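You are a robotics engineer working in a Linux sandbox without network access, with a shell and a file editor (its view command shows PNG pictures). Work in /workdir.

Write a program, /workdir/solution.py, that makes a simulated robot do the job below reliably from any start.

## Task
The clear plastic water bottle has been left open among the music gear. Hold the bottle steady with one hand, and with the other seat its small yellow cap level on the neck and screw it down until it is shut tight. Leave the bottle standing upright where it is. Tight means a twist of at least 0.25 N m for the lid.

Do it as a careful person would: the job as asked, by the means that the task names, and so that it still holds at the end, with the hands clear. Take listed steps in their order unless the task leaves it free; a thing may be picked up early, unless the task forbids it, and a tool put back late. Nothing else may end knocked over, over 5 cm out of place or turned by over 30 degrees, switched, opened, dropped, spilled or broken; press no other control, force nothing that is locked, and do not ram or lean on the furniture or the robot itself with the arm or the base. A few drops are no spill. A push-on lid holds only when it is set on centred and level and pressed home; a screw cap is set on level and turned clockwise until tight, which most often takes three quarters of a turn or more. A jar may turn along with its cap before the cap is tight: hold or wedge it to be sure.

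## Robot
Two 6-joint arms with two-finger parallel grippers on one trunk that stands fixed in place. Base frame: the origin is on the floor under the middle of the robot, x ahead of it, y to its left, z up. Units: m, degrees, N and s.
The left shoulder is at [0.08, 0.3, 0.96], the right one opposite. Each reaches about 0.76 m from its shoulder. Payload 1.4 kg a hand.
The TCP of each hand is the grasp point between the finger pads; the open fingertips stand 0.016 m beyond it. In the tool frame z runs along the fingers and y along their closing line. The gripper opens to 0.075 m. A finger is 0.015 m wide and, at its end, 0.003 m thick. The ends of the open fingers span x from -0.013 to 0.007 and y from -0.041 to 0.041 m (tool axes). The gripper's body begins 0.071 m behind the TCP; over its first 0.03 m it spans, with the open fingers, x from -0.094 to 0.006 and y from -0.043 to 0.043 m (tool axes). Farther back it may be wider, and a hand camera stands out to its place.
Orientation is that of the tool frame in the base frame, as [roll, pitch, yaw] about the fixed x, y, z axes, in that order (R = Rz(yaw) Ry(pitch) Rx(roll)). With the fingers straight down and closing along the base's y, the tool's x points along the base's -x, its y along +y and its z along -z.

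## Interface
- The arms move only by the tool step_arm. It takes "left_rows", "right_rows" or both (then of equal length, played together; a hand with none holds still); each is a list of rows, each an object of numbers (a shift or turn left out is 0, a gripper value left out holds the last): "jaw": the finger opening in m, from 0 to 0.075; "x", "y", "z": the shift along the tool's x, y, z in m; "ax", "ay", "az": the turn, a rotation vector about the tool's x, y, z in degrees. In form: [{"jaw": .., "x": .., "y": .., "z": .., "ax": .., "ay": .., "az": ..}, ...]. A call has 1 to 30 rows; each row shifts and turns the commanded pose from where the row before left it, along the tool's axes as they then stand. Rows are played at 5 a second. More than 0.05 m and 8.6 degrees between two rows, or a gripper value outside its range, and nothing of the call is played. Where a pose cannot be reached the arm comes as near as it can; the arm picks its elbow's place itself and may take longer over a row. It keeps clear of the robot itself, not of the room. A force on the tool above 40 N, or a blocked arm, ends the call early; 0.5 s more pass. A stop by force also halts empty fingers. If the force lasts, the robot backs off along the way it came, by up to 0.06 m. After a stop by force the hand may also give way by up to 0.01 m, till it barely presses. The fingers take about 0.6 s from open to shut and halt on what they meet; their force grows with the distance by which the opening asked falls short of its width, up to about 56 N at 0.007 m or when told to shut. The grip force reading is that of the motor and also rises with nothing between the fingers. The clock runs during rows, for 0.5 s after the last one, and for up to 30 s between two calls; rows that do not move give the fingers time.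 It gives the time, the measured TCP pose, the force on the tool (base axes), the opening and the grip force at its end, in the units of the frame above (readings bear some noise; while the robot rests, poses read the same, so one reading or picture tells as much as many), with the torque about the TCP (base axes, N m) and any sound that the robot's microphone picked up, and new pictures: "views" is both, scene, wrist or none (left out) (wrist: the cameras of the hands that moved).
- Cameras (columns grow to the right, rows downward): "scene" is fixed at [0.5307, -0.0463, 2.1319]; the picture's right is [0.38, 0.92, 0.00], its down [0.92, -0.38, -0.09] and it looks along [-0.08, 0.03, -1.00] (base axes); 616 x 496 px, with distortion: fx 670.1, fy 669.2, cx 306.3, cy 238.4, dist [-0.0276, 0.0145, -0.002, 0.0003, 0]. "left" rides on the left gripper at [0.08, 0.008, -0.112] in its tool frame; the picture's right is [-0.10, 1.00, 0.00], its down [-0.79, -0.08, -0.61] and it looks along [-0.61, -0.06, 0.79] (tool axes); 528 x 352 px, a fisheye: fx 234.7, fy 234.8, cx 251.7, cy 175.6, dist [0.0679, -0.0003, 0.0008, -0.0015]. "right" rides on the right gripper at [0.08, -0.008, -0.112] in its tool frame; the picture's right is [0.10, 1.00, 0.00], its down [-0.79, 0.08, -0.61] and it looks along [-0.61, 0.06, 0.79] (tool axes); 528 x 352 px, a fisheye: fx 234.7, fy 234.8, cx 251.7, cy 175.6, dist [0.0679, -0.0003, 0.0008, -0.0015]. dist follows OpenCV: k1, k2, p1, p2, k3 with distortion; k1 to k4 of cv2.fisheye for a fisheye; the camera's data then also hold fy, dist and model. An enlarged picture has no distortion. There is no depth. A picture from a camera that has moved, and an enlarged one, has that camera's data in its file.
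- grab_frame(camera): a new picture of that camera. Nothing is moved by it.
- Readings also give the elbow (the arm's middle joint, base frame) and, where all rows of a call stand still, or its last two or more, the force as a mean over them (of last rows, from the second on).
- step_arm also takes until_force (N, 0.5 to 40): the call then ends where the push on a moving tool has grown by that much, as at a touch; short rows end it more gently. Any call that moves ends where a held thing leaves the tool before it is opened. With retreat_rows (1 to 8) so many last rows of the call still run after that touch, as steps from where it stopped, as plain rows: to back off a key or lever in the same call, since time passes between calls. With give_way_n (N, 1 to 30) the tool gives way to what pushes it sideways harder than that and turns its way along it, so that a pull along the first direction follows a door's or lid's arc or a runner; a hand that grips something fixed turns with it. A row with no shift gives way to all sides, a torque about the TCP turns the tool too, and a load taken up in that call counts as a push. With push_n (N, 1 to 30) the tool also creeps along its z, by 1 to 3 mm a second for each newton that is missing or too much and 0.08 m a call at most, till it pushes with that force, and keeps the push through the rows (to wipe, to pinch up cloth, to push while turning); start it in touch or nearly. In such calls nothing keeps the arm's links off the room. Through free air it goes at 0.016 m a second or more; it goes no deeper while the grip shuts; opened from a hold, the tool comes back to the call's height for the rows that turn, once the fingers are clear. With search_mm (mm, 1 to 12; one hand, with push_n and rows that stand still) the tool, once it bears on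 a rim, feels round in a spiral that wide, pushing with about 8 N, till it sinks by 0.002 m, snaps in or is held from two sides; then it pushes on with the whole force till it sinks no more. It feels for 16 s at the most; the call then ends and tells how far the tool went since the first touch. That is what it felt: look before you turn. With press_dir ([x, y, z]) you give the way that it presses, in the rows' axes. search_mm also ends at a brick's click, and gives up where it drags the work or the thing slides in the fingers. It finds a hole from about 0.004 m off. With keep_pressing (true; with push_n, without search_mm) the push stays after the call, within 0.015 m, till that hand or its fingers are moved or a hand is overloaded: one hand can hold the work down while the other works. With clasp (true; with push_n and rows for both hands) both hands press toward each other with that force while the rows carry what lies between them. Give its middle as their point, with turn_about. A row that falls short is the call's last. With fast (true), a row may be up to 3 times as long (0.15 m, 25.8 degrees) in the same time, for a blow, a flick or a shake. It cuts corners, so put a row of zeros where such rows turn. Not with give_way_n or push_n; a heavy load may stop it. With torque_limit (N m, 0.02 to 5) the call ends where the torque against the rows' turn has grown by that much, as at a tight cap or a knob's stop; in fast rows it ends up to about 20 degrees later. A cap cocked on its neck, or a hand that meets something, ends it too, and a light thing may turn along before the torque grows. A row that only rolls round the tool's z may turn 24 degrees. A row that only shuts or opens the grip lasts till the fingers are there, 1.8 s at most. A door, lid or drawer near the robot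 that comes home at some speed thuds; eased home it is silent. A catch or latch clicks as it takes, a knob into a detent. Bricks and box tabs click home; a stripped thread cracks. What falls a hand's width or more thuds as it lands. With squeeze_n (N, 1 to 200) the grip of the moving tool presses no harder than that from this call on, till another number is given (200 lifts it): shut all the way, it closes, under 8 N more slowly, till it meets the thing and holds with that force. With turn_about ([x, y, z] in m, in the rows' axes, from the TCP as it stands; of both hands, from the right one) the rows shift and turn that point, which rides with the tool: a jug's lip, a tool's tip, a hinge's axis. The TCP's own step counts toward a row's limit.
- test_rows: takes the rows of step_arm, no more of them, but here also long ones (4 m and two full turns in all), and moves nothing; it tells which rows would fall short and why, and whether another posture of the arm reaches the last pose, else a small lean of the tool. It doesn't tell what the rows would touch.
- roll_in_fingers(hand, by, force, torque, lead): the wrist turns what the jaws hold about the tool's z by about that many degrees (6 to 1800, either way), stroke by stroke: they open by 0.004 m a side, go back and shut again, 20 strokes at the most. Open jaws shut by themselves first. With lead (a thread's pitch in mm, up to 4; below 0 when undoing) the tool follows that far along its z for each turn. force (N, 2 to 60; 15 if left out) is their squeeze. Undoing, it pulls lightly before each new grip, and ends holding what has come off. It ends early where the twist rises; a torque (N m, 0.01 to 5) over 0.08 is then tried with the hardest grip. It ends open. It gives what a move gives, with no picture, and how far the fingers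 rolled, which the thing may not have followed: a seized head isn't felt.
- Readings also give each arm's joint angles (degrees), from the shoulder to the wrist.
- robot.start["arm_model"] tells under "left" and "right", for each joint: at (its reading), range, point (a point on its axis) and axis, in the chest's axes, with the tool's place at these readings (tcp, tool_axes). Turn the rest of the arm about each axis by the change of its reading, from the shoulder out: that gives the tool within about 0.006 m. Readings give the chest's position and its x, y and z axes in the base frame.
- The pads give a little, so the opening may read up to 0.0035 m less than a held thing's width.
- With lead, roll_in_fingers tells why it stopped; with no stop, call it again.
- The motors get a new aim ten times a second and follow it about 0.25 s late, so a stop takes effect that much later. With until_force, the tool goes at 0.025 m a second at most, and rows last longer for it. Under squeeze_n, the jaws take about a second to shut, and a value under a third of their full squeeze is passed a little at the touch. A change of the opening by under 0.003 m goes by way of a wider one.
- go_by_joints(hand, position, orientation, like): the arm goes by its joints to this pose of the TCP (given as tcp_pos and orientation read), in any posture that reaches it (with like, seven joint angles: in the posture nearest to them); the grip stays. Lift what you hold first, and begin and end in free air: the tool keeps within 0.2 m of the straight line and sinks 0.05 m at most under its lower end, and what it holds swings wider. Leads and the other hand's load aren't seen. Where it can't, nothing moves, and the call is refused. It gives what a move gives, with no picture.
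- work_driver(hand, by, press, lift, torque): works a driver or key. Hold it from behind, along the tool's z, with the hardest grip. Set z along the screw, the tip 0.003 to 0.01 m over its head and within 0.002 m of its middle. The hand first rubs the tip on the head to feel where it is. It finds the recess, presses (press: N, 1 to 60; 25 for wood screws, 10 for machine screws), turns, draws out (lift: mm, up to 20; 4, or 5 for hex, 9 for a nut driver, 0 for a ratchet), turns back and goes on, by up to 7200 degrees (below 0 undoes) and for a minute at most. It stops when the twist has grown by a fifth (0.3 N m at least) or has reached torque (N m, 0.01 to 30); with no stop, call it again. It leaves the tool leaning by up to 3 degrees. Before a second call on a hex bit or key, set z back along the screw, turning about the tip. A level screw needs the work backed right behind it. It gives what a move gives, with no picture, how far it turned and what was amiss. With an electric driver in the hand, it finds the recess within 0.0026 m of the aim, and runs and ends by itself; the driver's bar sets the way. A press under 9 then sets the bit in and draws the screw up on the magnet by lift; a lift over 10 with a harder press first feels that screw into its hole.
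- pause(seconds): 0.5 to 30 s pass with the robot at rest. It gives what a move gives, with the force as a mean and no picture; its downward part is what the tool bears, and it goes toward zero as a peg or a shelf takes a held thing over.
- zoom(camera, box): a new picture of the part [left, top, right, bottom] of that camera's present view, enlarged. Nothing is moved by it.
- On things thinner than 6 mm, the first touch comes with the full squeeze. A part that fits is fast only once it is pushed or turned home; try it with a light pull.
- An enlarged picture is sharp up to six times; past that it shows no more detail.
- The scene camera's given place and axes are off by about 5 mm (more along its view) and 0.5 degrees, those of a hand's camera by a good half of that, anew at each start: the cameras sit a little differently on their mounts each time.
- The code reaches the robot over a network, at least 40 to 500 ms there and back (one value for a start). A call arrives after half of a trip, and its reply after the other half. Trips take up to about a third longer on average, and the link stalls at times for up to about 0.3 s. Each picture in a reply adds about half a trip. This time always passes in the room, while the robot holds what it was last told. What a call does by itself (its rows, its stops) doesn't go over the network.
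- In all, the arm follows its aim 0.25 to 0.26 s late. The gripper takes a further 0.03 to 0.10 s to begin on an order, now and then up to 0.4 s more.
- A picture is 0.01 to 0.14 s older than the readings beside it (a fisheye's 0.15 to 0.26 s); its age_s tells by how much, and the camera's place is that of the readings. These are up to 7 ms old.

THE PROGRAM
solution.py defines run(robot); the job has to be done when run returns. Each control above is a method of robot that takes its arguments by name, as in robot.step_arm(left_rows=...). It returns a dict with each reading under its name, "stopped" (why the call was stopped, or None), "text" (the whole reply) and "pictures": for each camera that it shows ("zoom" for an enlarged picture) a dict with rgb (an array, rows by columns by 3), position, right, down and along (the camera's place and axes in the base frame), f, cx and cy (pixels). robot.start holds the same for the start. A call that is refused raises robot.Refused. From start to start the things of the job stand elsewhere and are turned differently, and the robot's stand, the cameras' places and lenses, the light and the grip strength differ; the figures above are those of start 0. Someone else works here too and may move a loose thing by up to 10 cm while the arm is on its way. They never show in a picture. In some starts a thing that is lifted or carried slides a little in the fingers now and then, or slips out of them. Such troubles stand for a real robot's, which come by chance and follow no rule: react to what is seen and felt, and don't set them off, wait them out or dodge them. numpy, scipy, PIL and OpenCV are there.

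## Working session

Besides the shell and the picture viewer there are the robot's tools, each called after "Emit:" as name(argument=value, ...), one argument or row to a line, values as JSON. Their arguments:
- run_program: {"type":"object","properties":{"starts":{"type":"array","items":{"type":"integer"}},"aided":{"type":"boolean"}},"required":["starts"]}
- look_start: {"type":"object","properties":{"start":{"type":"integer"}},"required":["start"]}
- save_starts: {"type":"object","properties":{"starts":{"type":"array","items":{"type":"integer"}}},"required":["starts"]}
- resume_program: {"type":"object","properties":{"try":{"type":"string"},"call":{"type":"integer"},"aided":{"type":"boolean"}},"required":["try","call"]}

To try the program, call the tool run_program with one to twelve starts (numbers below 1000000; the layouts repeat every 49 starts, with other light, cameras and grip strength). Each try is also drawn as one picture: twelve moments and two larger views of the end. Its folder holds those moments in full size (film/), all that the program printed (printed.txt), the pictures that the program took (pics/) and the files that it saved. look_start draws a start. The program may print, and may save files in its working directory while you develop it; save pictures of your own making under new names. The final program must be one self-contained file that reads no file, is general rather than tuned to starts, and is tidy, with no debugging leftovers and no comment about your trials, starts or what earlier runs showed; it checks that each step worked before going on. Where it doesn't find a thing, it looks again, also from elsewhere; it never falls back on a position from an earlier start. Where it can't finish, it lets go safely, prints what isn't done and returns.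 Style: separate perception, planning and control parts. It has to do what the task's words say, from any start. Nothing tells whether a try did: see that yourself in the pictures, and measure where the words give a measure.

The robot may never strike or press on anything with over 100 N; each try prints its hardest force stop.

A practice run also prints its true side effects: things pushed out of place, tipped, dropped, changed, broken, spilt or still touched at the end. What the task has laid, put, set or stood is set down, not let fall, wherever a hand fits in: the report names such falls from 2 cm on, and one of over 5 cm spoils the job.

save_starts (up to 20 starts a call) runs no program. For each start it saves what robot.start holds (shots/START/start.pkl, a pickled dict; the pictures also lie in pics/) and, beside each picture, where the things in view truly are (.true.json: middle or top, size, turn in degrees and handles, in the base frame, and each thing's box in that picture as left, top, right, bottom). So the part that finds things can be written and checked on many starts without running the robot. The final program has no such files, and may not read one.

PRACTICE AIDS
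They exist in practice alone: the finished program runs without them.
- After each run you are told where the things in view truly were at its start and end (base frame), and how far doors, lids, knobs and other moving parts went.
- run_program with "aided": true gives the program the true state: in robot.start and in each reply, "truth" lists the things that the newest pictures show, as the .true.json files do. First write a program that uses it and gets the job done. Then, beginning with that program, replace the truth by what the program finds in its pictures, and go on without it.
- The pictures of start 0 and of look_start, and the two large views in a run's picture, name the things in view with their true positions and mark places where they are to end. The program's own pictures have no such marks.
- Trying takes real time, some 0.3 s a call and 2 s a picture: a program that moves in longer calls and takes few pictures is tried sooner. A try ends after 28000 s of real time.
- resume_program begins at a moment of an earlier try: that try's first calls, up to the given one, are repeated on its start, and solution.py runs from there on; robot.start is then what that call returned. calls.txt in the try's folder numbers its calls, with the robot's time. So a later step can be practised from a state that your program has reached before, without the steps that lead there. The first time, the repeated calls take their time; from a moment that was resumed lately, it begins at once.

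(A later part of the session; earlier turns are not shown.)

```bash
cd /workdir && ls && wc -l src/* && cat src/f_job.py
```

```text
__pycache__
dev
pics
runs
shots
solution.py
src
start0
  112 src/a_head.py
  341 src/b_percep.py
   54 src/c_kin.py
  247 src/d_plan.py
  250 src/e_ctrl.py
  491 src/f_job.py
 1495 total


# ---------------------------------------------------------------- the job

PINCH_SQUEEZE, TWIST_SQUEEZE, HOLD_SQUEEZE = 25, 35, 30
CAP_GAPS, BOTTLE_GAPS = (0.027, 0.034), (0.054, 0.066)
# The twist is read with the wrist's friction in it, about 0.12 N m.
FIRM_TWIST, HARD_TWIST = 0.45, 0.65
CLOCKWISE, TURN_STEP, THREAD_TURN, LONGEST_TURN = -1, 8.0, 330.0, 600.0
# The neck's distance from the camera is the least sure measure, so each new seating takes it for a little more or less.
DEPTH_TRIALS = (0.0005, -0.001, 0.002, 0.0, -0.0025, 0.0035, 0.001, -0.0015)
HOVER = LIP_HEIGHT + 0.007
ATTEMPTS = 8


def grips(arm, gaps):
    return arm.jaw == 0.0 and gaps[0] < arm.gap < gaps[1]


def offset_of(seat):
    """How far off the bottle's axis (m) and how aslant (degrees) a cap with this pose in the bottle's frame is."""
    return np.hypot(*seat.p[:2]), angle_between(seat.axis, UP)


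def centred(bottle, cap):
    """The bottle's pose, moved under the cap if that is round the neck: the cap shows better than the ring."""
    x, y, rim = bottle.inverse().point(cap.p)
    return bottle.moved(bottle.R @ [x, y, 0.0]) if rim < ROUND_NECK and np.hypot(x, y) < 0.01 else bottle


class Job:
    """The steps of the job. Each hand works in the frame of its own readings, on what its own camera shows."""

    def __init__(self, robot):
        link = Link(robot)
        self.arms = {hand: Arm(link, hand) for hand in HANDS}
        self.cameras = {hand: Camera(link, hand, self.arms[hand]) for hand in HANDS}
        self.scene = Camera(link, "scene")
        self.foot = self.cap_place = None     # where the bottle and the cap stand on the desk
        self.errors = {}                      # how the readings of each hand shift and tilt the cap there
        self.watch = {}                       # how cameras at rest saw the bottle
        self.pinch = self.grasp = None        # how the cap was taken, and its pose in that hand while it is held
        self.origin = None                    # the cap's pose on the desk, as that hand saw it
        self.neck = self.hold_azimuth = None  # the bottle's pose as that hand sees it, and whence the other holds it
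        self.seat = None                      # the cap's pose in the bottle's frame
        self.stroke = self.turned = 0.0       # the angle of a stroke, and how far the cap has been turned in all
        self.ready = self.cap_on = self.tight = False

    @property
    def desk(self):
        return Desk(self.cap_place, self.foot, self.errors)

    @property
    def capper(self):
        return self.arms[self.pinch.hand]

    @property
    def holder(self):
        return self.arms[other(self.pinch.hand)]

    def work(self):
        if not self.ready:
            self.get_ready()
        self.fetch_cap()
        self.capper.move(waiting_pose(self.pinch.hand, self.foot, self.pinch.lean))
        self.hold_bottle()
        self.cap_bottle()

    # ------------------------------------------------------------ looking round

    def get_ready(self):
        for hand, arm in self.arms.items():
            arm.anchor()
            arm.move(arm.pose.moved(max(TABLE_Z + 0.23 - arm.pose.p[2], 0.0) * UP), 0.04)
            for azimuth in (0, -30, 30):
                arm.move(Pose(np.array([0.38, side_of(hand) * 0.27, 1.1]), tool_axes(azimuth, 62)), 0.04, LOOSE_OPENING)
                self.cameras[hand].calibrate()
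                if self.cameras[hand].mount_support > 0.85:
                    break
            say('calibrated', hand, self.cameras[hand].mount_support, self.cameras[hand].mount_error)  #D
            arm.move(lookout_pose(hand, 0), 0.04)
        self.ready = True

    def survey(self, mark, hands, not_at=None):
        """The foot of the cap or the bottle, found by the fixed camera or else by these hands from post after post."""
        fit = self.scene.search(mark, not_at)
        if fit is not None and fit.support < SURE_SUPPORT:
            if not any(self.cameras[hand].sight(mark, upright(fit.foot), 0.03) for hand in hands):
                fit = None
        for post, hand in product(range(len(LOOKOUTS)), hands):
            if fit is None:
                self.arms[hand].enter(lookout_pose(hand, post), 0.04)
                fit = self.cameras[hand].search(mark, not_at)
                if fit is not None:
                    fit.foot -= self.error_of(self.cameras[hand], RING if mark is CAP else CAP)
                self.arms[hand].leave()
        say('survey', 'cap' if mark is CAP else 'bottle', fit and fit.foot, true=True)  #D
        return None if fit is None else fit.foot

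    def error_of(self, camera, mark):
        """How far a hand's camera places a thing from where the fixed camera does; nothing if they do not both see it."""
        sure = self.scene.search(mark)
        seen = sure and camera.sight(mark, upright(sure.foot), 0.035)
        return seen.foot - sure.foot if seen else 0.0

    def find_bottle(self, hands, cap):
        """Find the bottle, and do not take the cap at the given point for its ring."""
        foot = self.survey(CAPPED_RING, hands) if self.cap_on else self.survey(RING, hands, cap)
        if foot is None:
            raise Trouble("the bottle is not to be seen")
        self.foot = foot

    def watch_bottle(self, idle_hand):
        """Note how the cameras that are to stay put see the bottle."""
        fits = {camera: camera.sight(RING, upright(self.foot), 0.025) for camera in (self.scene, self.cameras[idle_hand])}
        self.watch = {camera: fit for camera, fit in fits.items() if fit is not None}

    def check_bottle(self):
        """The bottle may be hidden by the hand, but it may not show anywhere else than before."""
        for camera, before in self.watch.items():
            now = camera.sight(RING, before.pose)
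            if now is not None and np.linalg.norm(now.foot - before.foot) < 0.015:
                return
        for camera, before in self.watch.items():
            now = camera.search(RING, self.cap_place + CAP.height * UP)
            if now is not None and np.linalg.norm(now.foot - before.foot) > 0.015:
                raise Trouble("the bottle has been moved")

    def bottle_stands(self):
        return any(camera.sight(RING, upright(self.foot), 0.025) for camera in (self.scene, *self.cameras.values()))

    # ------------------------------------------------------------ the cap on the desk

    def fetch_cap(self):
        """Take the cap with a hand that can put it on; first shift it if it lies where that hand cannot get at it."""
        for _ in range(3):
            on_bottle = None if self.neck is None else self.foot + LIP_HEIGHT * UP
            place = self.survey(CAP, () if self.cap_on else HANDS, on_bottle)
            self.cap_on = place is None and on_bottle is not None
            if self.cap_on:
                return
            if place is None:
                raise Trouble("the cap is not to be seen")
            self.cap_place, self.turned = place, 0.0
            self.find_bottle(HANDS, place + CAP.height * UP)
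            worth, pinch = self.desk.plan_pick(place)
            say('plan', worth, pinch)  #D
            if worth < ENOUGH and self.shift_cap(max(worth + 0.002, SCANT)):
                continue
            if worth < SCANT:
                break
            self.take_cap(pinch)
            self.capper.leave()
            return
        self.errors.clear()
        raise Trouble("no hand can get at the cap")

    def shift_cap(self, least):
        """Shift the cap to a better spot if there is one, and a pinch of at least this worth; tell whether there was."""
        worth, pinch = self.desk.plan_shift()
        is_clear = self.bare_desk_test()
        spot = self.desk.plan_spot(pinch, is_clear) if worth >= least else None
        say('shift', worth, pinch, spot)  #D
        if spot is None:
            return False
        self.take_cap(pinch)
        better = self.desk.plan_spot(self.pinch, is_clear)
        self.put_cap_down(spot if better is None else better)
        self.capper.move(lookout_pose(pinch.hand, 0), 0.04)
        return True

    def bare_desk_test(self):
        """A test whether any camera shows bare desk along a way; each picture is aligned by the cap in it."""
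        tests = []
        for camera in (self.scene, *self.cameras.values()):
            fit = self.grasp is None and camera.sight(CAP, upright(self.cap_place), 0.035)
            tests.append(bare_desk(camera.wide(self.cap_place - fit.pose.p if fit else 0.0), self.cap_place, self.foot))
        return lambda way: any(test(way) for test in tests)

    def take_cap(self, pinch):
        """Come down on the cap look by look. The last looks, from the side and in the hand's shadow, only refine its place."""
        arm, camera = self.arms[pinch.hand], self.cameras[pinch.hand]
        planned = min(self.desk.margin(pinch, self.cap_place), ENOUGH)
        high, low = self.desk.plan_approach(pinch, self.cap_place)
        self.watch_bottle(other(pinch.hand))
        arm.move(high, 0.04, PINCH_OPENING)
        self.check_bottle()
        arm.enter(low, 0.025)
        rep(arm, 'low')  #D
        self.check_bottle()
        cap = upright(self.cap_place + 0.008 * UP)
        for reach, tilt, swing, lift in ((0.035, 7.0, 12, LOOK_LIFT), (0.008, 4.0, 6, 0.018)):
            cap = camera.measure(cap_outline, cap, CAP.height, 0.022, reach, tilt, CAP_SUPPORT)
            if cap is None:
                raise Trouble("the cap is no longer where it was seen")
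            pinch = self.adapt(pinch, cap, swing, planned - 0.006)
            arm.enter(pinch.pose(cap).moved(lift * UP), 0.007)
        for swing, lift in ((2, 0.004), (0, 0.0)):
            seen = camera.measure(cap_side_outline, cap, CAP.height, 0.022, 0.007, 2.0)
            cap = cap if seen is None else Pose(seen.p, cap.R)
            pinch = self.adapt(pinch, cap, swing, planned - 0.015)
            if lift:
                arm.enter(pinch.pose(cap).moved(lift * UP), 0.005)
        self.pinch, self.origin = pinch, cap
        self.close_on(cap, pinch.pose(cap), PINCH_SQUEEZE)

    def adapt(self, pinch, cap, swing, least):
        """Note how the hand sees the cap, and swing the pinch by up to so many degrees to keep the least margin given."""
        self.errors[pinch.hand] = cap.moved(-self.cap_place)
        pinches = [replace(pinch, azimuth=pinch.azimuth + more) for more in range(-swing, swing + 1, 2)]
        _, pinch = self.desk.best_pinch(pinches, self.cap_place)
        say('replan', self.desk.margin(pinch, self.cap_place), pinch, 'slack', slack(pinch.hand, pinch.pose(cap)))  #D
        if self.desk.margin(pinch, self.cap_place) < least:
            raise Trouble(f"the cap lies too far for this pinch of the {pinch.hand} hand")
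        return pinch

    def close_on(self, cap, tool, squeeze):
        """Go the last bit to this tool pose and pinch the cap."""
        arm = self.capper
        arm.move(tool, 0.0025)
        arm.settle(tool, 0.0015, 0.0012)
        rep(arm, 'at cap', tool)  #D
        if arm.pose.gap_to(tool)[0] > 0.004:
            raise Trouble("the hand does not get to the cap")
        arm.grip(squeeze, 0.003)
        rep(arm, 'pinched')  #D
        if not grips(arm, CAP_GAPS):
            raise Trouble("the fingers missed the cap")
        self.grasp = arm.pose.inverse() @ cap

    def put_cap_down(self, spot):
        """Carry the cap low over the desk to a spot and set it down there."""
        arm = self.capper
        target = placing(arm.pose, self.grasp, self.origin.moved(spot - self.cap_place))
        arm.move(arm.pose.moved((target.p[2] + SLIDE_LIFT - arm.pose.p[2]) * UP), 0.005)
        arm.move(target.moved(SLIDE_LIFT * UP), 0.012)
        arm.way_in = [*self.desk.plan_approach(self.pinch, spot), target.moved(0.03 * UP)]
        arm.move(target, 0.003, press=0.006)
        rep(arm, 'set down', target)  #D
        arm.release(PINCH_OPENING)
        self.grasp, self.cap_place = None, spot
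        arm.leave()

    # ------------------------------------------------------------ the bottle

    def hold_bottle(self):
        for _ in range(3):
            try:
                return self.take_bottle()
            except Trouble as trouble:
                print(f"Looking for the bottle again: {trouble}.")
                self.release_bottle()
                self.find_bottle([self.holder.hand], self.grasp and self.capper.pose.point(self.grasp.p))
                if capping_margin(self.pinch.hand, self.pinch.lean, self.foot) < ENOUGH:
                    break
                self.capper.move(waiting_pose(self.pinch.hand, self.foot, self.pinch.lean))
        raise Trouble("the bottle could not be taken hold of")

    def take_bottle(self):
        arm, camera = self.holder, self.cameras[self.holder.hand]
        _, azimuth = plan_hold(arm.hand, self.foot)
        bottle = upright(self.foot)
        arm.move(within_reach(arm.hand, hold_pose(bottle, azimuth, 0.075, 0.17)), 0.04, WIDE_OPENING)
        bottle = camera.measure(ring_outline, bottle.moved(0.01 * UP), RING.height, 0.02, 0.045, 6.0)
        for back, stride, reach, tilt in ((HOLD_RUN_UP, 0.025, 0.022, 6.0), (0.045, 0.008, 0.007, 3.0)):
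            if bottle is not None:
                arm.enter(hold_pose(bottle, azimuth, back), stride)
                rep(arm, 'run-up', hold_pose(bottle, azimuth, back))  #D
                bottle = camera.measure(bottle_outline, bottle, 0.125, 0.085, reach, tilt)
        if bottle is None:
            raise Trouble("the bottle is no longer where it was seen")
        arm.way_in[-1] = hold_pose(bottle, azimuth, HOLD_RUN_UP)
        for back, across in ((0.035, 0.002), (0.0, 0.0015)):
            arm.move(hold_pose(bottle, azimuth, back), 0.008)
            arm.settle(hold_pose(bottle, azimuth, back), across, 0.004)
        rep(arm, 'at bottle', hold_pose(bottle, azimuth))  #D
        arm.grip(HOLD_SQUEEZE)
        rep(arm, 'holding')  #D
        if not grips(arm, BOTTLE_GAPS):
            raise Trouble("the fingers missed the bottle")
        self.hold_azimuth = azimuth

    def release_bottle(self):
        self.holder.release(WIDE_OPENING)
        self.holder.leave()
        self.holder.move(lookout_pose(self.holder.hand, 0), 0.04)

    # ------------------------------------------------------------ the cap on the bottle

    def cap_bottle(self):
        self.come_over_neck()
        if self.cap_on:
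            self.pinch_again(CLOCKWISE)
        for farther in DEPTH_TRIALS:
            if not self.cap_on:
                self.line_cap_up()
                self.lower_cap(farther)
            if self.is_seated() and self.screw_cap():
                return
            self.lift_cap_off()
        raise Trouble("the cap does not take the thread")

    def look_at_neck(self, reach=0.006):
        """Measure anew the bottle's pose and the cap's, in the hand or on the neck."""
        self.capper.rest()
        camera, tool = self.cameras[self.pinch.hand], self.capper.pose
        for widen in (1.0, 2.0):
            neck = camera.measure(ring_outline, self.neck, RING.height, 0.022, widen * reach, 3.0 * widen)
            if neck is None:
                continue
            cap, roll = (neck @ self.seat, 3.0) if self.grasp is None else (between_pads(tool @ self.grasp, tool), 0.1)
            cap = camera.measure(cap_side_outline, cap, CAP.height, 0.02, 0.005 * widen, (roll * widen, 5.0 * widen), CAP_SUPPORT)
            if cap is not None:
                seat = neck.inverse() @ cap  #D
                say('neck', seat.p, np.radians(seat.axis[:2] * 3.283), 'h', tool.inverse().point(cap.p), true=True)  #D
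                self.neck = centred(neck, cap)
                self.seat, self.grasp = self.neck.inverse() @ cap, self.grasp and tool.inverse() @ cap
                return
        if neck is not None and self.grasp is None:
            self.cap_on = False
        raise Trouble(f"the {'cap' if neck else 'neck'} is not where it should be")

    def over_neck(self, height):
        """The tool's pose that has the held cap on the bottle's axis, with its rim at this height."""
        return placing(self.capper.pose, self.grasp, self.neck @ upright(height * UP))

    def stroke_start(self, tools, least=0.0):
        """Choose the next stroke from these tool poses round the neck; return the pose with which it begins."""
        self.stroke, start = plan_stroke(self.pinch.hand, tools, self.neck, self.hold_azimuth)
        if self.stroke < least:
            raise Trouble("the neck is out of reach")
        say('stroke', self.stroke, 'az %.0f lean %.0f slack %.0f' % (azimuth_of(start.axis), angle_between(start.axis, -self.neck.axis), 1e3 * slack(self.pinch.hand, start)))  #D
        return start

    def come_over_neck(self):
        arm = self.capper
        ring = self.foot + self.origin.p - self.cap_place + RING.height * UP
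        self.neck = upright(ring - RING.height * self.origin.axis, self.origin.axis)
        self.seat = upright(RIM_SEATED * UP)
        start = self.stroke_start([replace(self.pinch, bank=0.0).pose(self.neck, LIP_HEIGHT)])
        for lift in (0.055, 0.035):
            arm.enter(within_reach(arm.hand, start.moved(lift * UP - 0.01 * heading(azimuth_of(start.axis)))), 0.02)
        self.look_at_neck(0.022)

    def line_cap_up(self):
        """Bring the held cap level and centred just over the neck."""
        arm = self.capper
        target = self.stroke_start([self.over_neck(HOVER)])
        if self.seat.p[2] > HOVER + 0.01:
            target = target.moved(0.008 * self.neck.axis)
        for _ in range(5):
            arm.move(target, 0.004)
            arm.settle(target, 0.002, 0.0025)
            rep(arm, 'line up', target)  #D
            self.look_at_neck()
            off, slant = offset_of(self.seat)
            if off < 0.003 and slant < 2.0 and abs(self.seat.p[2] - HOVER) < 0.0035:
                return
            target = self.over_neck(HOVER)

    def lower_cap(self, farther):
        """Land the cap on the neck, a little short since pressing slides it outward. If it goes in, press it onto the thread."""
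        snap(self)  #D
        arm, sight = self.capper, azimuth_of(self.capper.pose.axis)
        outward = unit(heading(sight) + heading(natural_azimuth(arm.hand, self.neck.p)))
        self.cap_on = True
        arm.land(self.grasp.p, self.neck.point(LIP_HEIGHT * UP) + farther * heading(sight) - 0.001 * outward, 0.007)
        rep(arm, 'seated')  #D
        self.look_at_neck()
        for press in (0.003, 0.008, 0.012):
            if self.is_seated() or self.seat.p[2] > ROUND_NECK or offset_of(self.seat)[1] > 5.0:
                return
            arm.move(self.over_neck(RIM_SEATED), 0.0015, press=press)
            rep(arm, 'seated')  #D
            self.look_at_neck()

    def is_seated(self, height=RIM_SEATED):
        off, slant = offset_of(self.seat)
        return self.seat.p[2] < height + 0.0013 and off < 0.004 and slant < 6.0

    def twist(self, sense):
        """Turn the cap through one stroke; tell whether it came to resist."""
        arm, start, twists = self.capper, self.capper.pose, []
        angles = np.linspace(0.0, self.stroke, int(np.ceil(self.stroke / TURN_STEP)) + 1)
        for before, angle in zip(angles, angles[1:]):
            path = [start.spun(self.neck, sense * part) for part in np.linspace(before, angle, 3)[1:]]
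            arm.trace(path, press=0.005 if sense == CLOCKWISE else 0.0)
            self.turned -= sense * (angle - before)
            twists.append(arm.reading("torque") @ self.neck.axis)
            turned(self, angle)  #D
            if twists[-1] > HARD_TWIST or sum(twist > FIRM_TWIST for twist in twists) >= 3:
                return True
        return False

    def open_pinch(self):
        """Let go of the cap on the neck, and look how it sits."""
        self.neck = self.neck.moved((self.capper.pose @ self.grasp).p - (self.neck @ self.seat).p)
        self.capper.release(LOOSE_OPENING)
        self.grasp = None
        self.look_at_neck()

    def pinch_again(self, sense):
        """Swing the open hand round the cap on the neck, and pinch it for a stroke in this sense."""
        arm = self.capper
        start = self.stroke_start([Pinch(arm.hand, 0.0, lean).pose(self.neck, self.seat.p[2]) for lean in TURN_LEANS], 10.0)
        start = self.neck.inverse() @ start.spun(self.neck, 0.0 if sense == CLOCKWISE else -self.stroke)
        arm.move(self.neck @ start.moved(0.003 * UP), 0.004, LOOSE_OPENING)
        self.look_at_neck(0.008)
        self.close_on(self.neck @ self.seat, self.neck @ start, TWIST_SQUEEZE)

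    def screw_cap(self):
        """Turn stroke by stroke until the cap resists; tell whether it then sits level and all the way down."""
        while True:
            resists = self.twist(CLOCKWISE)
            self.open_pinch()
            self.tight = resists and self.is_seated(RIM_TIGHT)
            if self.tight:
                return True
            if resists or self.turned > LONGEST_TURN:
                self.pinch_again(-CLOCKWISE)
                return False
            self.pinch_again(CLOCKWISE)

    def lift_cap_off(self):
        """Turn the cap back as far as it may have been screwed on, and lift it off the neck."""
        self.turned = min(self.turned, THREAD_TURN)
        while self.turned > 0:
            self.twist(-CLOCKWISE)
            self.open_pinch()
            self.pinch_again(-CLOCKWISE if self.turned > 0 else CLOCKWISE)
        self.turned = 0.0
        self.capper.move(self.capper.pose.moved((LIP_HEIGHT + 0.01 - self.seat.p[2]) * self.neck.axis), 0.003)
        self.look_at_neck()
        if self.seat.p[2] < LIP_HEIGHT:
            raise Trouble("the cap does not come off the neck")
        self.cap_on = False

    # ------------------------------------------------------------ ending

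    def put_cap_back(self):
        """Set the held cap down where it came from, or on bare desk nearby if the bottle is now too close to that."""
        spot = self.desk.plan_return(self.pinch, self.bare_desk_test())
        for pose in self.desk.plan_approach(self.pinch, spot):
            self.capper.move(pose, 0.025)
        self.put_cap_down(spot)

    def withdraw(self):
        """Leave the cap on the neck or on the desk and the bottle standing, and take the hands away."""
        if self.pinch is not None:
            arm = self.capper
            if self.grasp is not None and grips(arm, CAP_GAPS) and not self.cap_on:
                arm.leave()
                arm.move(lookout_pose(arm.hand, 0))
                self.release_bottle()
                self.put_cap_back()
            self.grasp = None
            arm.release(PINCH_OPENING)
            if arm.way_in:
                arm.move(arm.pose.moved(np.clip(arm.way_in[-1].p[2] - arm.pose.p[2], 0.0, 0.025) * UP), 0.008)
            arm.leave()
            arm.move(lookout_pose(arm.hand, 0), 0.04)
            self.release_bottle()
        for hand, arm in self.arms.items():
            arm.leave()
            if self.ready:
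                arm.move(lookout_pose(hand, 0), 0.04)


def attempt(step):
    """Tell whether a step worked, and say why if it did not."""
    try:
        step()
    except Trouble as trouble:
        print(f"Setback: {trouble}.")
        if STOP_AT_TROUBLE: raise  #D
        return False
    return True


def run(robot):
    job = Job(robot)
    for _ in range(ATTEMPTS):
        attempt(job.work)
        hands_clear = any(attempt(job.withdraw) for _ in range(3))
        if job.tight or not hands_clear:
            break
    print("The cap is screwed on tight." if job.tight else "Not done: the cap is not screwed on tight.")
    if not hands_clear:
        print("Not done: the hands could not be taken clear.")
    elif job.foot is not None:
        print("The bottle stands free." if job.bottle_stands() else "Not done: the bottle is not seen standing in its place.")
```

```bash
cd /workdir && cat src/e_ctrl.py
```

```text
# ---------------------------------------------------------------- control: one arm

# How far, in degrees, each joint trails its command through friction, and how far it hangs from it by its load.
JOINT_PLAY = np.array([0.21, 0.83, 0.5, 0.45, 0.28, 0.26])
JOINT_SAG = np.array([0.0, 0.0, -0.2, 0.0, 0.0, 0.0])
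# How near, in degrees, the swing and the wrist's pitch must be to count as aimed; the other joints take no part in that.
JOINT_FINE = np.array([0.045, np.inf, np.inf, 0.15, np.inf, np.inf])
# The most that the elbow may turn, in degrees, for each metre of a row's stride.
ELBOW_PACE = 250.0


class Trouble(Exception):
    """A step did not work."""


class Link:
    """The robot's controls, and its newest readings."""

    def __init__(self, robot):
        self.robot, self.start, self.readings = robot, robot.start, dict(robot.start)

    def call(self, control, **arguments):
        try:
            reply = getattr(self.robot, control)(**arguments)
        except self.robot.Refused as refusal:
            raise Trouble(f"{control} was refused: {refusal}") from refusal
        self.readings.update(reply)
        return reply


class Arm:
    """One arm: its readings, the pose and the opening that it was last told, its moves, and the way by which it came in."""

    def __init__(self, link, hand):
        self.link, self.hand = link, hand
        self.aim, self.jaw = self.pose, self.gap
        self.way_in = []
        self.at_rest = True

    def reading(self, name):
        return np.array(self.link.readings[f"{self.hand}_{name}"], float)

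    @property
    def pose(self):
        return Pose(self.reading("tcp_pos"), Rotation.from_euler("xyz", self.reading("orientation"), degrees=True).as_matrix())

    @property
    def gap(self):
        return float(self.reading("finger_gap"))

    def play(self, poses, jaw=None, **options):
        """Play one row for each pose. The robot rounds each row, so the next one starts from the rounded result."""
        for first in range(0, len(poses), 30):
            rows, last = [], self.aim
            for pose in poses[first:first + 30]:
                step = last.inverse() @ pose
                shift, swing = np.round(step.p, 4), np.round(np.degrees(rotvec_of(step.R)), 2)
                rows.append(dict(zip(("x", "y", "z", "ax", "ay", "az"), map(float, (*shift, *swing)))))
                last = last @ Pose(shift, turn(np.radians(swing)))
            if jaw is not None:
                rows[0]["jaw"] = self.jaw = float(jaw)
            reply = self.link.call("step_arm", **{self.hand + "_rows": rows}, **options)
            self.aim, self.at_rest = last, False
            if reply["stopped"] or "out of reach" in reply["text"]:
                self.anchor()
            if reply["stopped"]:
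                raise Trouble(reply["stopped"])

    def rest(self):
        """Wait until the arm has stopped swinging."""
        for _ in range(6):
            if not self.at_rest:
                before = self.pose
                self.link.call("pause", seconds=0.5)
                self.at_rest = self.pose.gap_to(before)[0] < 0.0005
                say('rest', self.pose.p - before.p)  #D

    def anchor(self):
        """Rows are relative to a command that cannot be read, so make it known: tell the arm the pose that it is in."""
        self.rest()
        self.aim, self.at_rest = self.pose, False
        with suppress(Trouble):
            self.link.call("go_by_joints", hand=self.hand, position=self.reading("tcp_pos").tolist(),
                           orientation=self.reading("orientation").tolist(), like=self.reading("joint angles").tolist())
        say('anchored', self.pose.p - self.aim.p)  #D

    def trace(self, path, jaw=None, press=0.0):
        """Lead the reading along a path: each joint is told to run ahead by the play that its friction gives it."""
        before, told = joints_for(self.hand, self.pose), joints_for(self.hand, self.aim)
        lead = np.zeros(6) if before is None or told is None else np.clip(told - before - JOINT_SAG, -JOINT_PLAY, JOINT_PLAY)
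        aims = [self.aim]
        for pose in path:
            joints = joints_for(self.hand, pose)
            if joints is not None and before is not None:
                lead = np.clip(lead + 3.0 * (joints - before), -JOINT_PLAY, JOINT_PLAY)
                pose = arm_chain(self.hand, joints + lead + JOINT_SAG)[2]
            aims += line(aims[-1], pose.moved(-press * UP), 0.045, 8.0)
            before = joints
        was = self.pose  #D
        self.play(aims[1:] + aims[-1:], jaw)
        leads(self, was, path, press)  #D

    def move(self, target, stride=0.03, jaw=None, press=0.0):
        """Go straight by this stride, or by a shorter one where the elbow is near its stretch and would have to race."""
        path = [self.pose, *line(self.pose, target, stride / 4, 2.0)]
        bends = [0.0 if joints is None else joints[2] for joints in (joints_for(self.hand, pose) for pose in path)]
        efforts = [max(distance / stride, angle / 7.0, abs(bend) / (ELBOW_PACE * stride))
                   for (distance, angle), bend in zip(map(Pose.gap_to, path, path[1:]), np.diff(bends))]
        run = np.append(0.0, np.cumsum(efforts))
        shares = np.interp(np.linspace(0.0, run[-1], int(run[-1]) + 2)[1:], run, np.linspace(0.0, 1.0, len(run)))
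        self.trace([path[0].toward(target, share) for share in shares], jaw, press)

    def enter(self, target, stride=0.03, jaw=None):
        """Move, and note where from."""
        self.way_in.append(self.pose)
        self.move(target, stride, jaw)

    def leave(self):
        """Go back by the noted poses."""
        while self.way_in:
            self.move(self.way_in[-1], 0.012 if self.pose.gap_to(self.way_in[-1])[0] < 0.07 else 0.025)
            self.way_in.pop()

    def grip(self, squeeze, press=0.0):
        """Shut the fingers, with the command brought back to the reading so that a nudge does not set the joints sliding."""
        self.play(line(self.aim, self.pose.moved(-press * UP), 0.005, 2.0))
        self.play([self.aim], 0.0, squeeze_n=squeeze)

    def release(self, opening):
        """If the fingers are shut, stop pushing and open them well clear of what they hold."""
        if self.jaw == 0.0:
            self.move(self.pose)
            self.play([self.aim], min(max(opening, self.gap + 0.012), WIDE_OPENING))

    def settle(self, target, across, height):
        """Creep until the reading lies on the target, within these distances and a degree."""
        wanted = joints_for(self.hand, target)
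        for _ in range(8):
            miss = target.p - self.pose.p
            now, told = joints_for(self.hand, self.pose), joints_for(self.hand, self.aim)
            there = np.hypot(*miss[:2]) < across and abs(miss[2]) < height and self.pose.gap_to(target)[1] < 1.0
            if there or wanted is None or now is None or told is None:
                return
            error = wanted - now
            way = np.sign(error)
            play = np.maximum(0.7 * JOINT_PLAY - way * (told - now), 0) * (np.abs(error) > 0.25 * JOINT_PLAY)
            lead = np.clip(told - now + way * play, -1.5 * JOINT_PLAY, 1.5 * JOINT_PLAY)
            aim = arm_chain(self.hand, now + lead + 0.7 * error)[2]
            self.play(line(self.aim, aim, 0.01, 5.0) + [aim])

    def land(self, point, goal, beyond):
        """Set a point of the tool down on the goal and press on so far beyond it. Joints that slip together stray
        sideways, so the swing and the wrist's pitch take aim first, and then the shoulder sinks alone."""
        def turns(depth=0.0):
            joints = joints_for(self.hand, self.pose)
            if joints is None:
                raise Trouble("the arm is at its full stretch")
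            return joints, turns_to(self.hand, joints, point, goal - depth * UP)

        joints, first = turns()
        aimed, lead = joints + JOINT_SAG + first * np.isfinite(JOINT_FINE), np.zeros(6)
        for _ in range(20):
            left = turns()[1]
            way = np.sign(left) * (np.abs(left) > JOINT_FINE)
            lead = way * np.clip(way * lead + 0.2 * JOINT_PLAY, 0.25 * JOINT_PLAY, 2.4 * JOINT_PLAY)
            aim = arm_chain(self.hand, aimed + lead)[2]
            self.play(line(self.aim, aim, 0.004, 2.0) + [aim])
            say('aiming %.2f %.2f %.2f' % tuple(left[[0, 1, 3]]))  #D
            if not way.any():
                break
        sinking = np.linspace(0.2, 1.0, 16) * (turns(beyond)[1][1] + JOINT_PLAY[1])
        self.play([arm_chain(self.hand, aimed + angle * np.eye(6)[1])[2] for angle in sinking])


# ---------------------------------------------------------------- control: the cameras

class Camera:
    """The fixed camera, or the one that rides on an arm."""

    def __init__(self, link, name, arm=None):
        self.link, self.name, self.arm = link, name, arm
        self.first_view = View(link.start["pictures"][name])
        self.first_pose = arm.pose if arm else None
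        self.mount_error, self.mount_support = np.zeros(3), 0.0

    def offset(self):
        return -self.arm.pose.R @ self.mount_error if self.arm else 0.0

    def hold_still(self):
        """A picture is older than the readings that give the camera's place, so it may not be taken on the move."""
        if self.arm:
            self.arm.rest()

    def wide(self, shift=0.0):
        self.hold_still()
        return View(self.link.call("grab_frame", camera=self.name)["pictures"][self.name], self.offset() + shift)

    def close_up(self, point, radius):
        """An enlarged picture of a ball round the point, or None if that is out of view."""
        self.hold_still()
        view = self.first_view
        if self.arm:
            point = self.first_pose.point(self.arm.pose.inverse().point(point) + self.mount_error)
        pixel = view.project(point)
        if (point - view.eye) @ view.axes[2] < 0.03 or not view.shows(pixel, 0):
            return None
        half = np.clip(radius * view.scale(point), view.size[0] / 12, view.size[1] / 2 - 1)
        pixel = np.clip(pixel, half, view.size - 1 - half)
        box = [int(round(value)) for value in (*(pixel - half), *(pixel + half))]
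        return View(self.link.call("zoom", camera=self.name, box=box)["pictures"]["zoom"], self.offset())

    def calibrate(self):
        """Learn from the fingers how far the camera sits off its stated place."""
        self.hold_still()
        tool = self.arm.pose
        fit = fit_outline(self.close_up(tool.p, 0.055), partial(finger_outline, gap=self.arm.gap), tool, 0.0, 0.012, 0.01, 0.3)
        if fit.support > self.mount_support:
            self.mount_error, self.mount_support = self.mount_error + tool.inverse().point(fit.pose.p), fit.support

    def measure(self, outline, prior, height, radius, reach, tilt, least=FAIR_SUPPORT):
        """The pose of a thing near the hand, or None."""
        view = self.close_up(prior.point(height * UP), radius + reach)
        return None if view is None else found(view, outline, prior, height, reach, tilt, least)

    def sight(self, mark, prior, reach=0.012):
        """From afar: the fit of the cap or the bottle if it stands at about this pose, else None."""
        if mark is not CAP and self.arm:
            mark, reach = LABEL, reach + 0.015
        middle = prior.point(mark.height * UP)
        view = self.close_up(middle, max(0.05, mark.width / 2 + reach))
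        if view is None:
            return None
        depth, errors = (0.12 * np.linalg.norm(middle - view.eye), (0.05, 0.025)) if self.arm else (0.04, (0.009, 0.03))
        fit = fit_outline(view, mark.outline, prior, mark.height, reach, depth, 4.0)
        fit.foot = at_height(view, fit.pose.point(mark.height * UP), TABLE_Z + mark.height, *errors) - mark.height * UP
        say('sight', self.name, mark.outline.__name__, fit.support, prior.p, fit.pose.p, fit.foot)  #D
        return fit if fit.support >= FAIR_SUPPORT else None

    def search(self, mark, not_at=None):
        """From afar: the best fit of the cap or the bottle anywhere on the desk but in line with a given point."""
        view = None if self.arm else self.close_up(np.array([np.mean(SEARCH_X), 0.0, TABLE_Z + 0.15]), 0.25)
        view, fits = view or self.wide(), []
        for spot in yellow_spots(view, mark, 5):
            if not_at is None or np.linalg.norm(np.cross(unit(spot - view.eye), not_at - view.eye)) > 0.012:
                fits += filter(None, [self.sight(mark, upright(spot - mark.height * UP))])
                if fits and fits[-1].support > SURE_SUPPORT:
                    break
        return max(fits, key=lambda fit: fit.support, default=None)
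```

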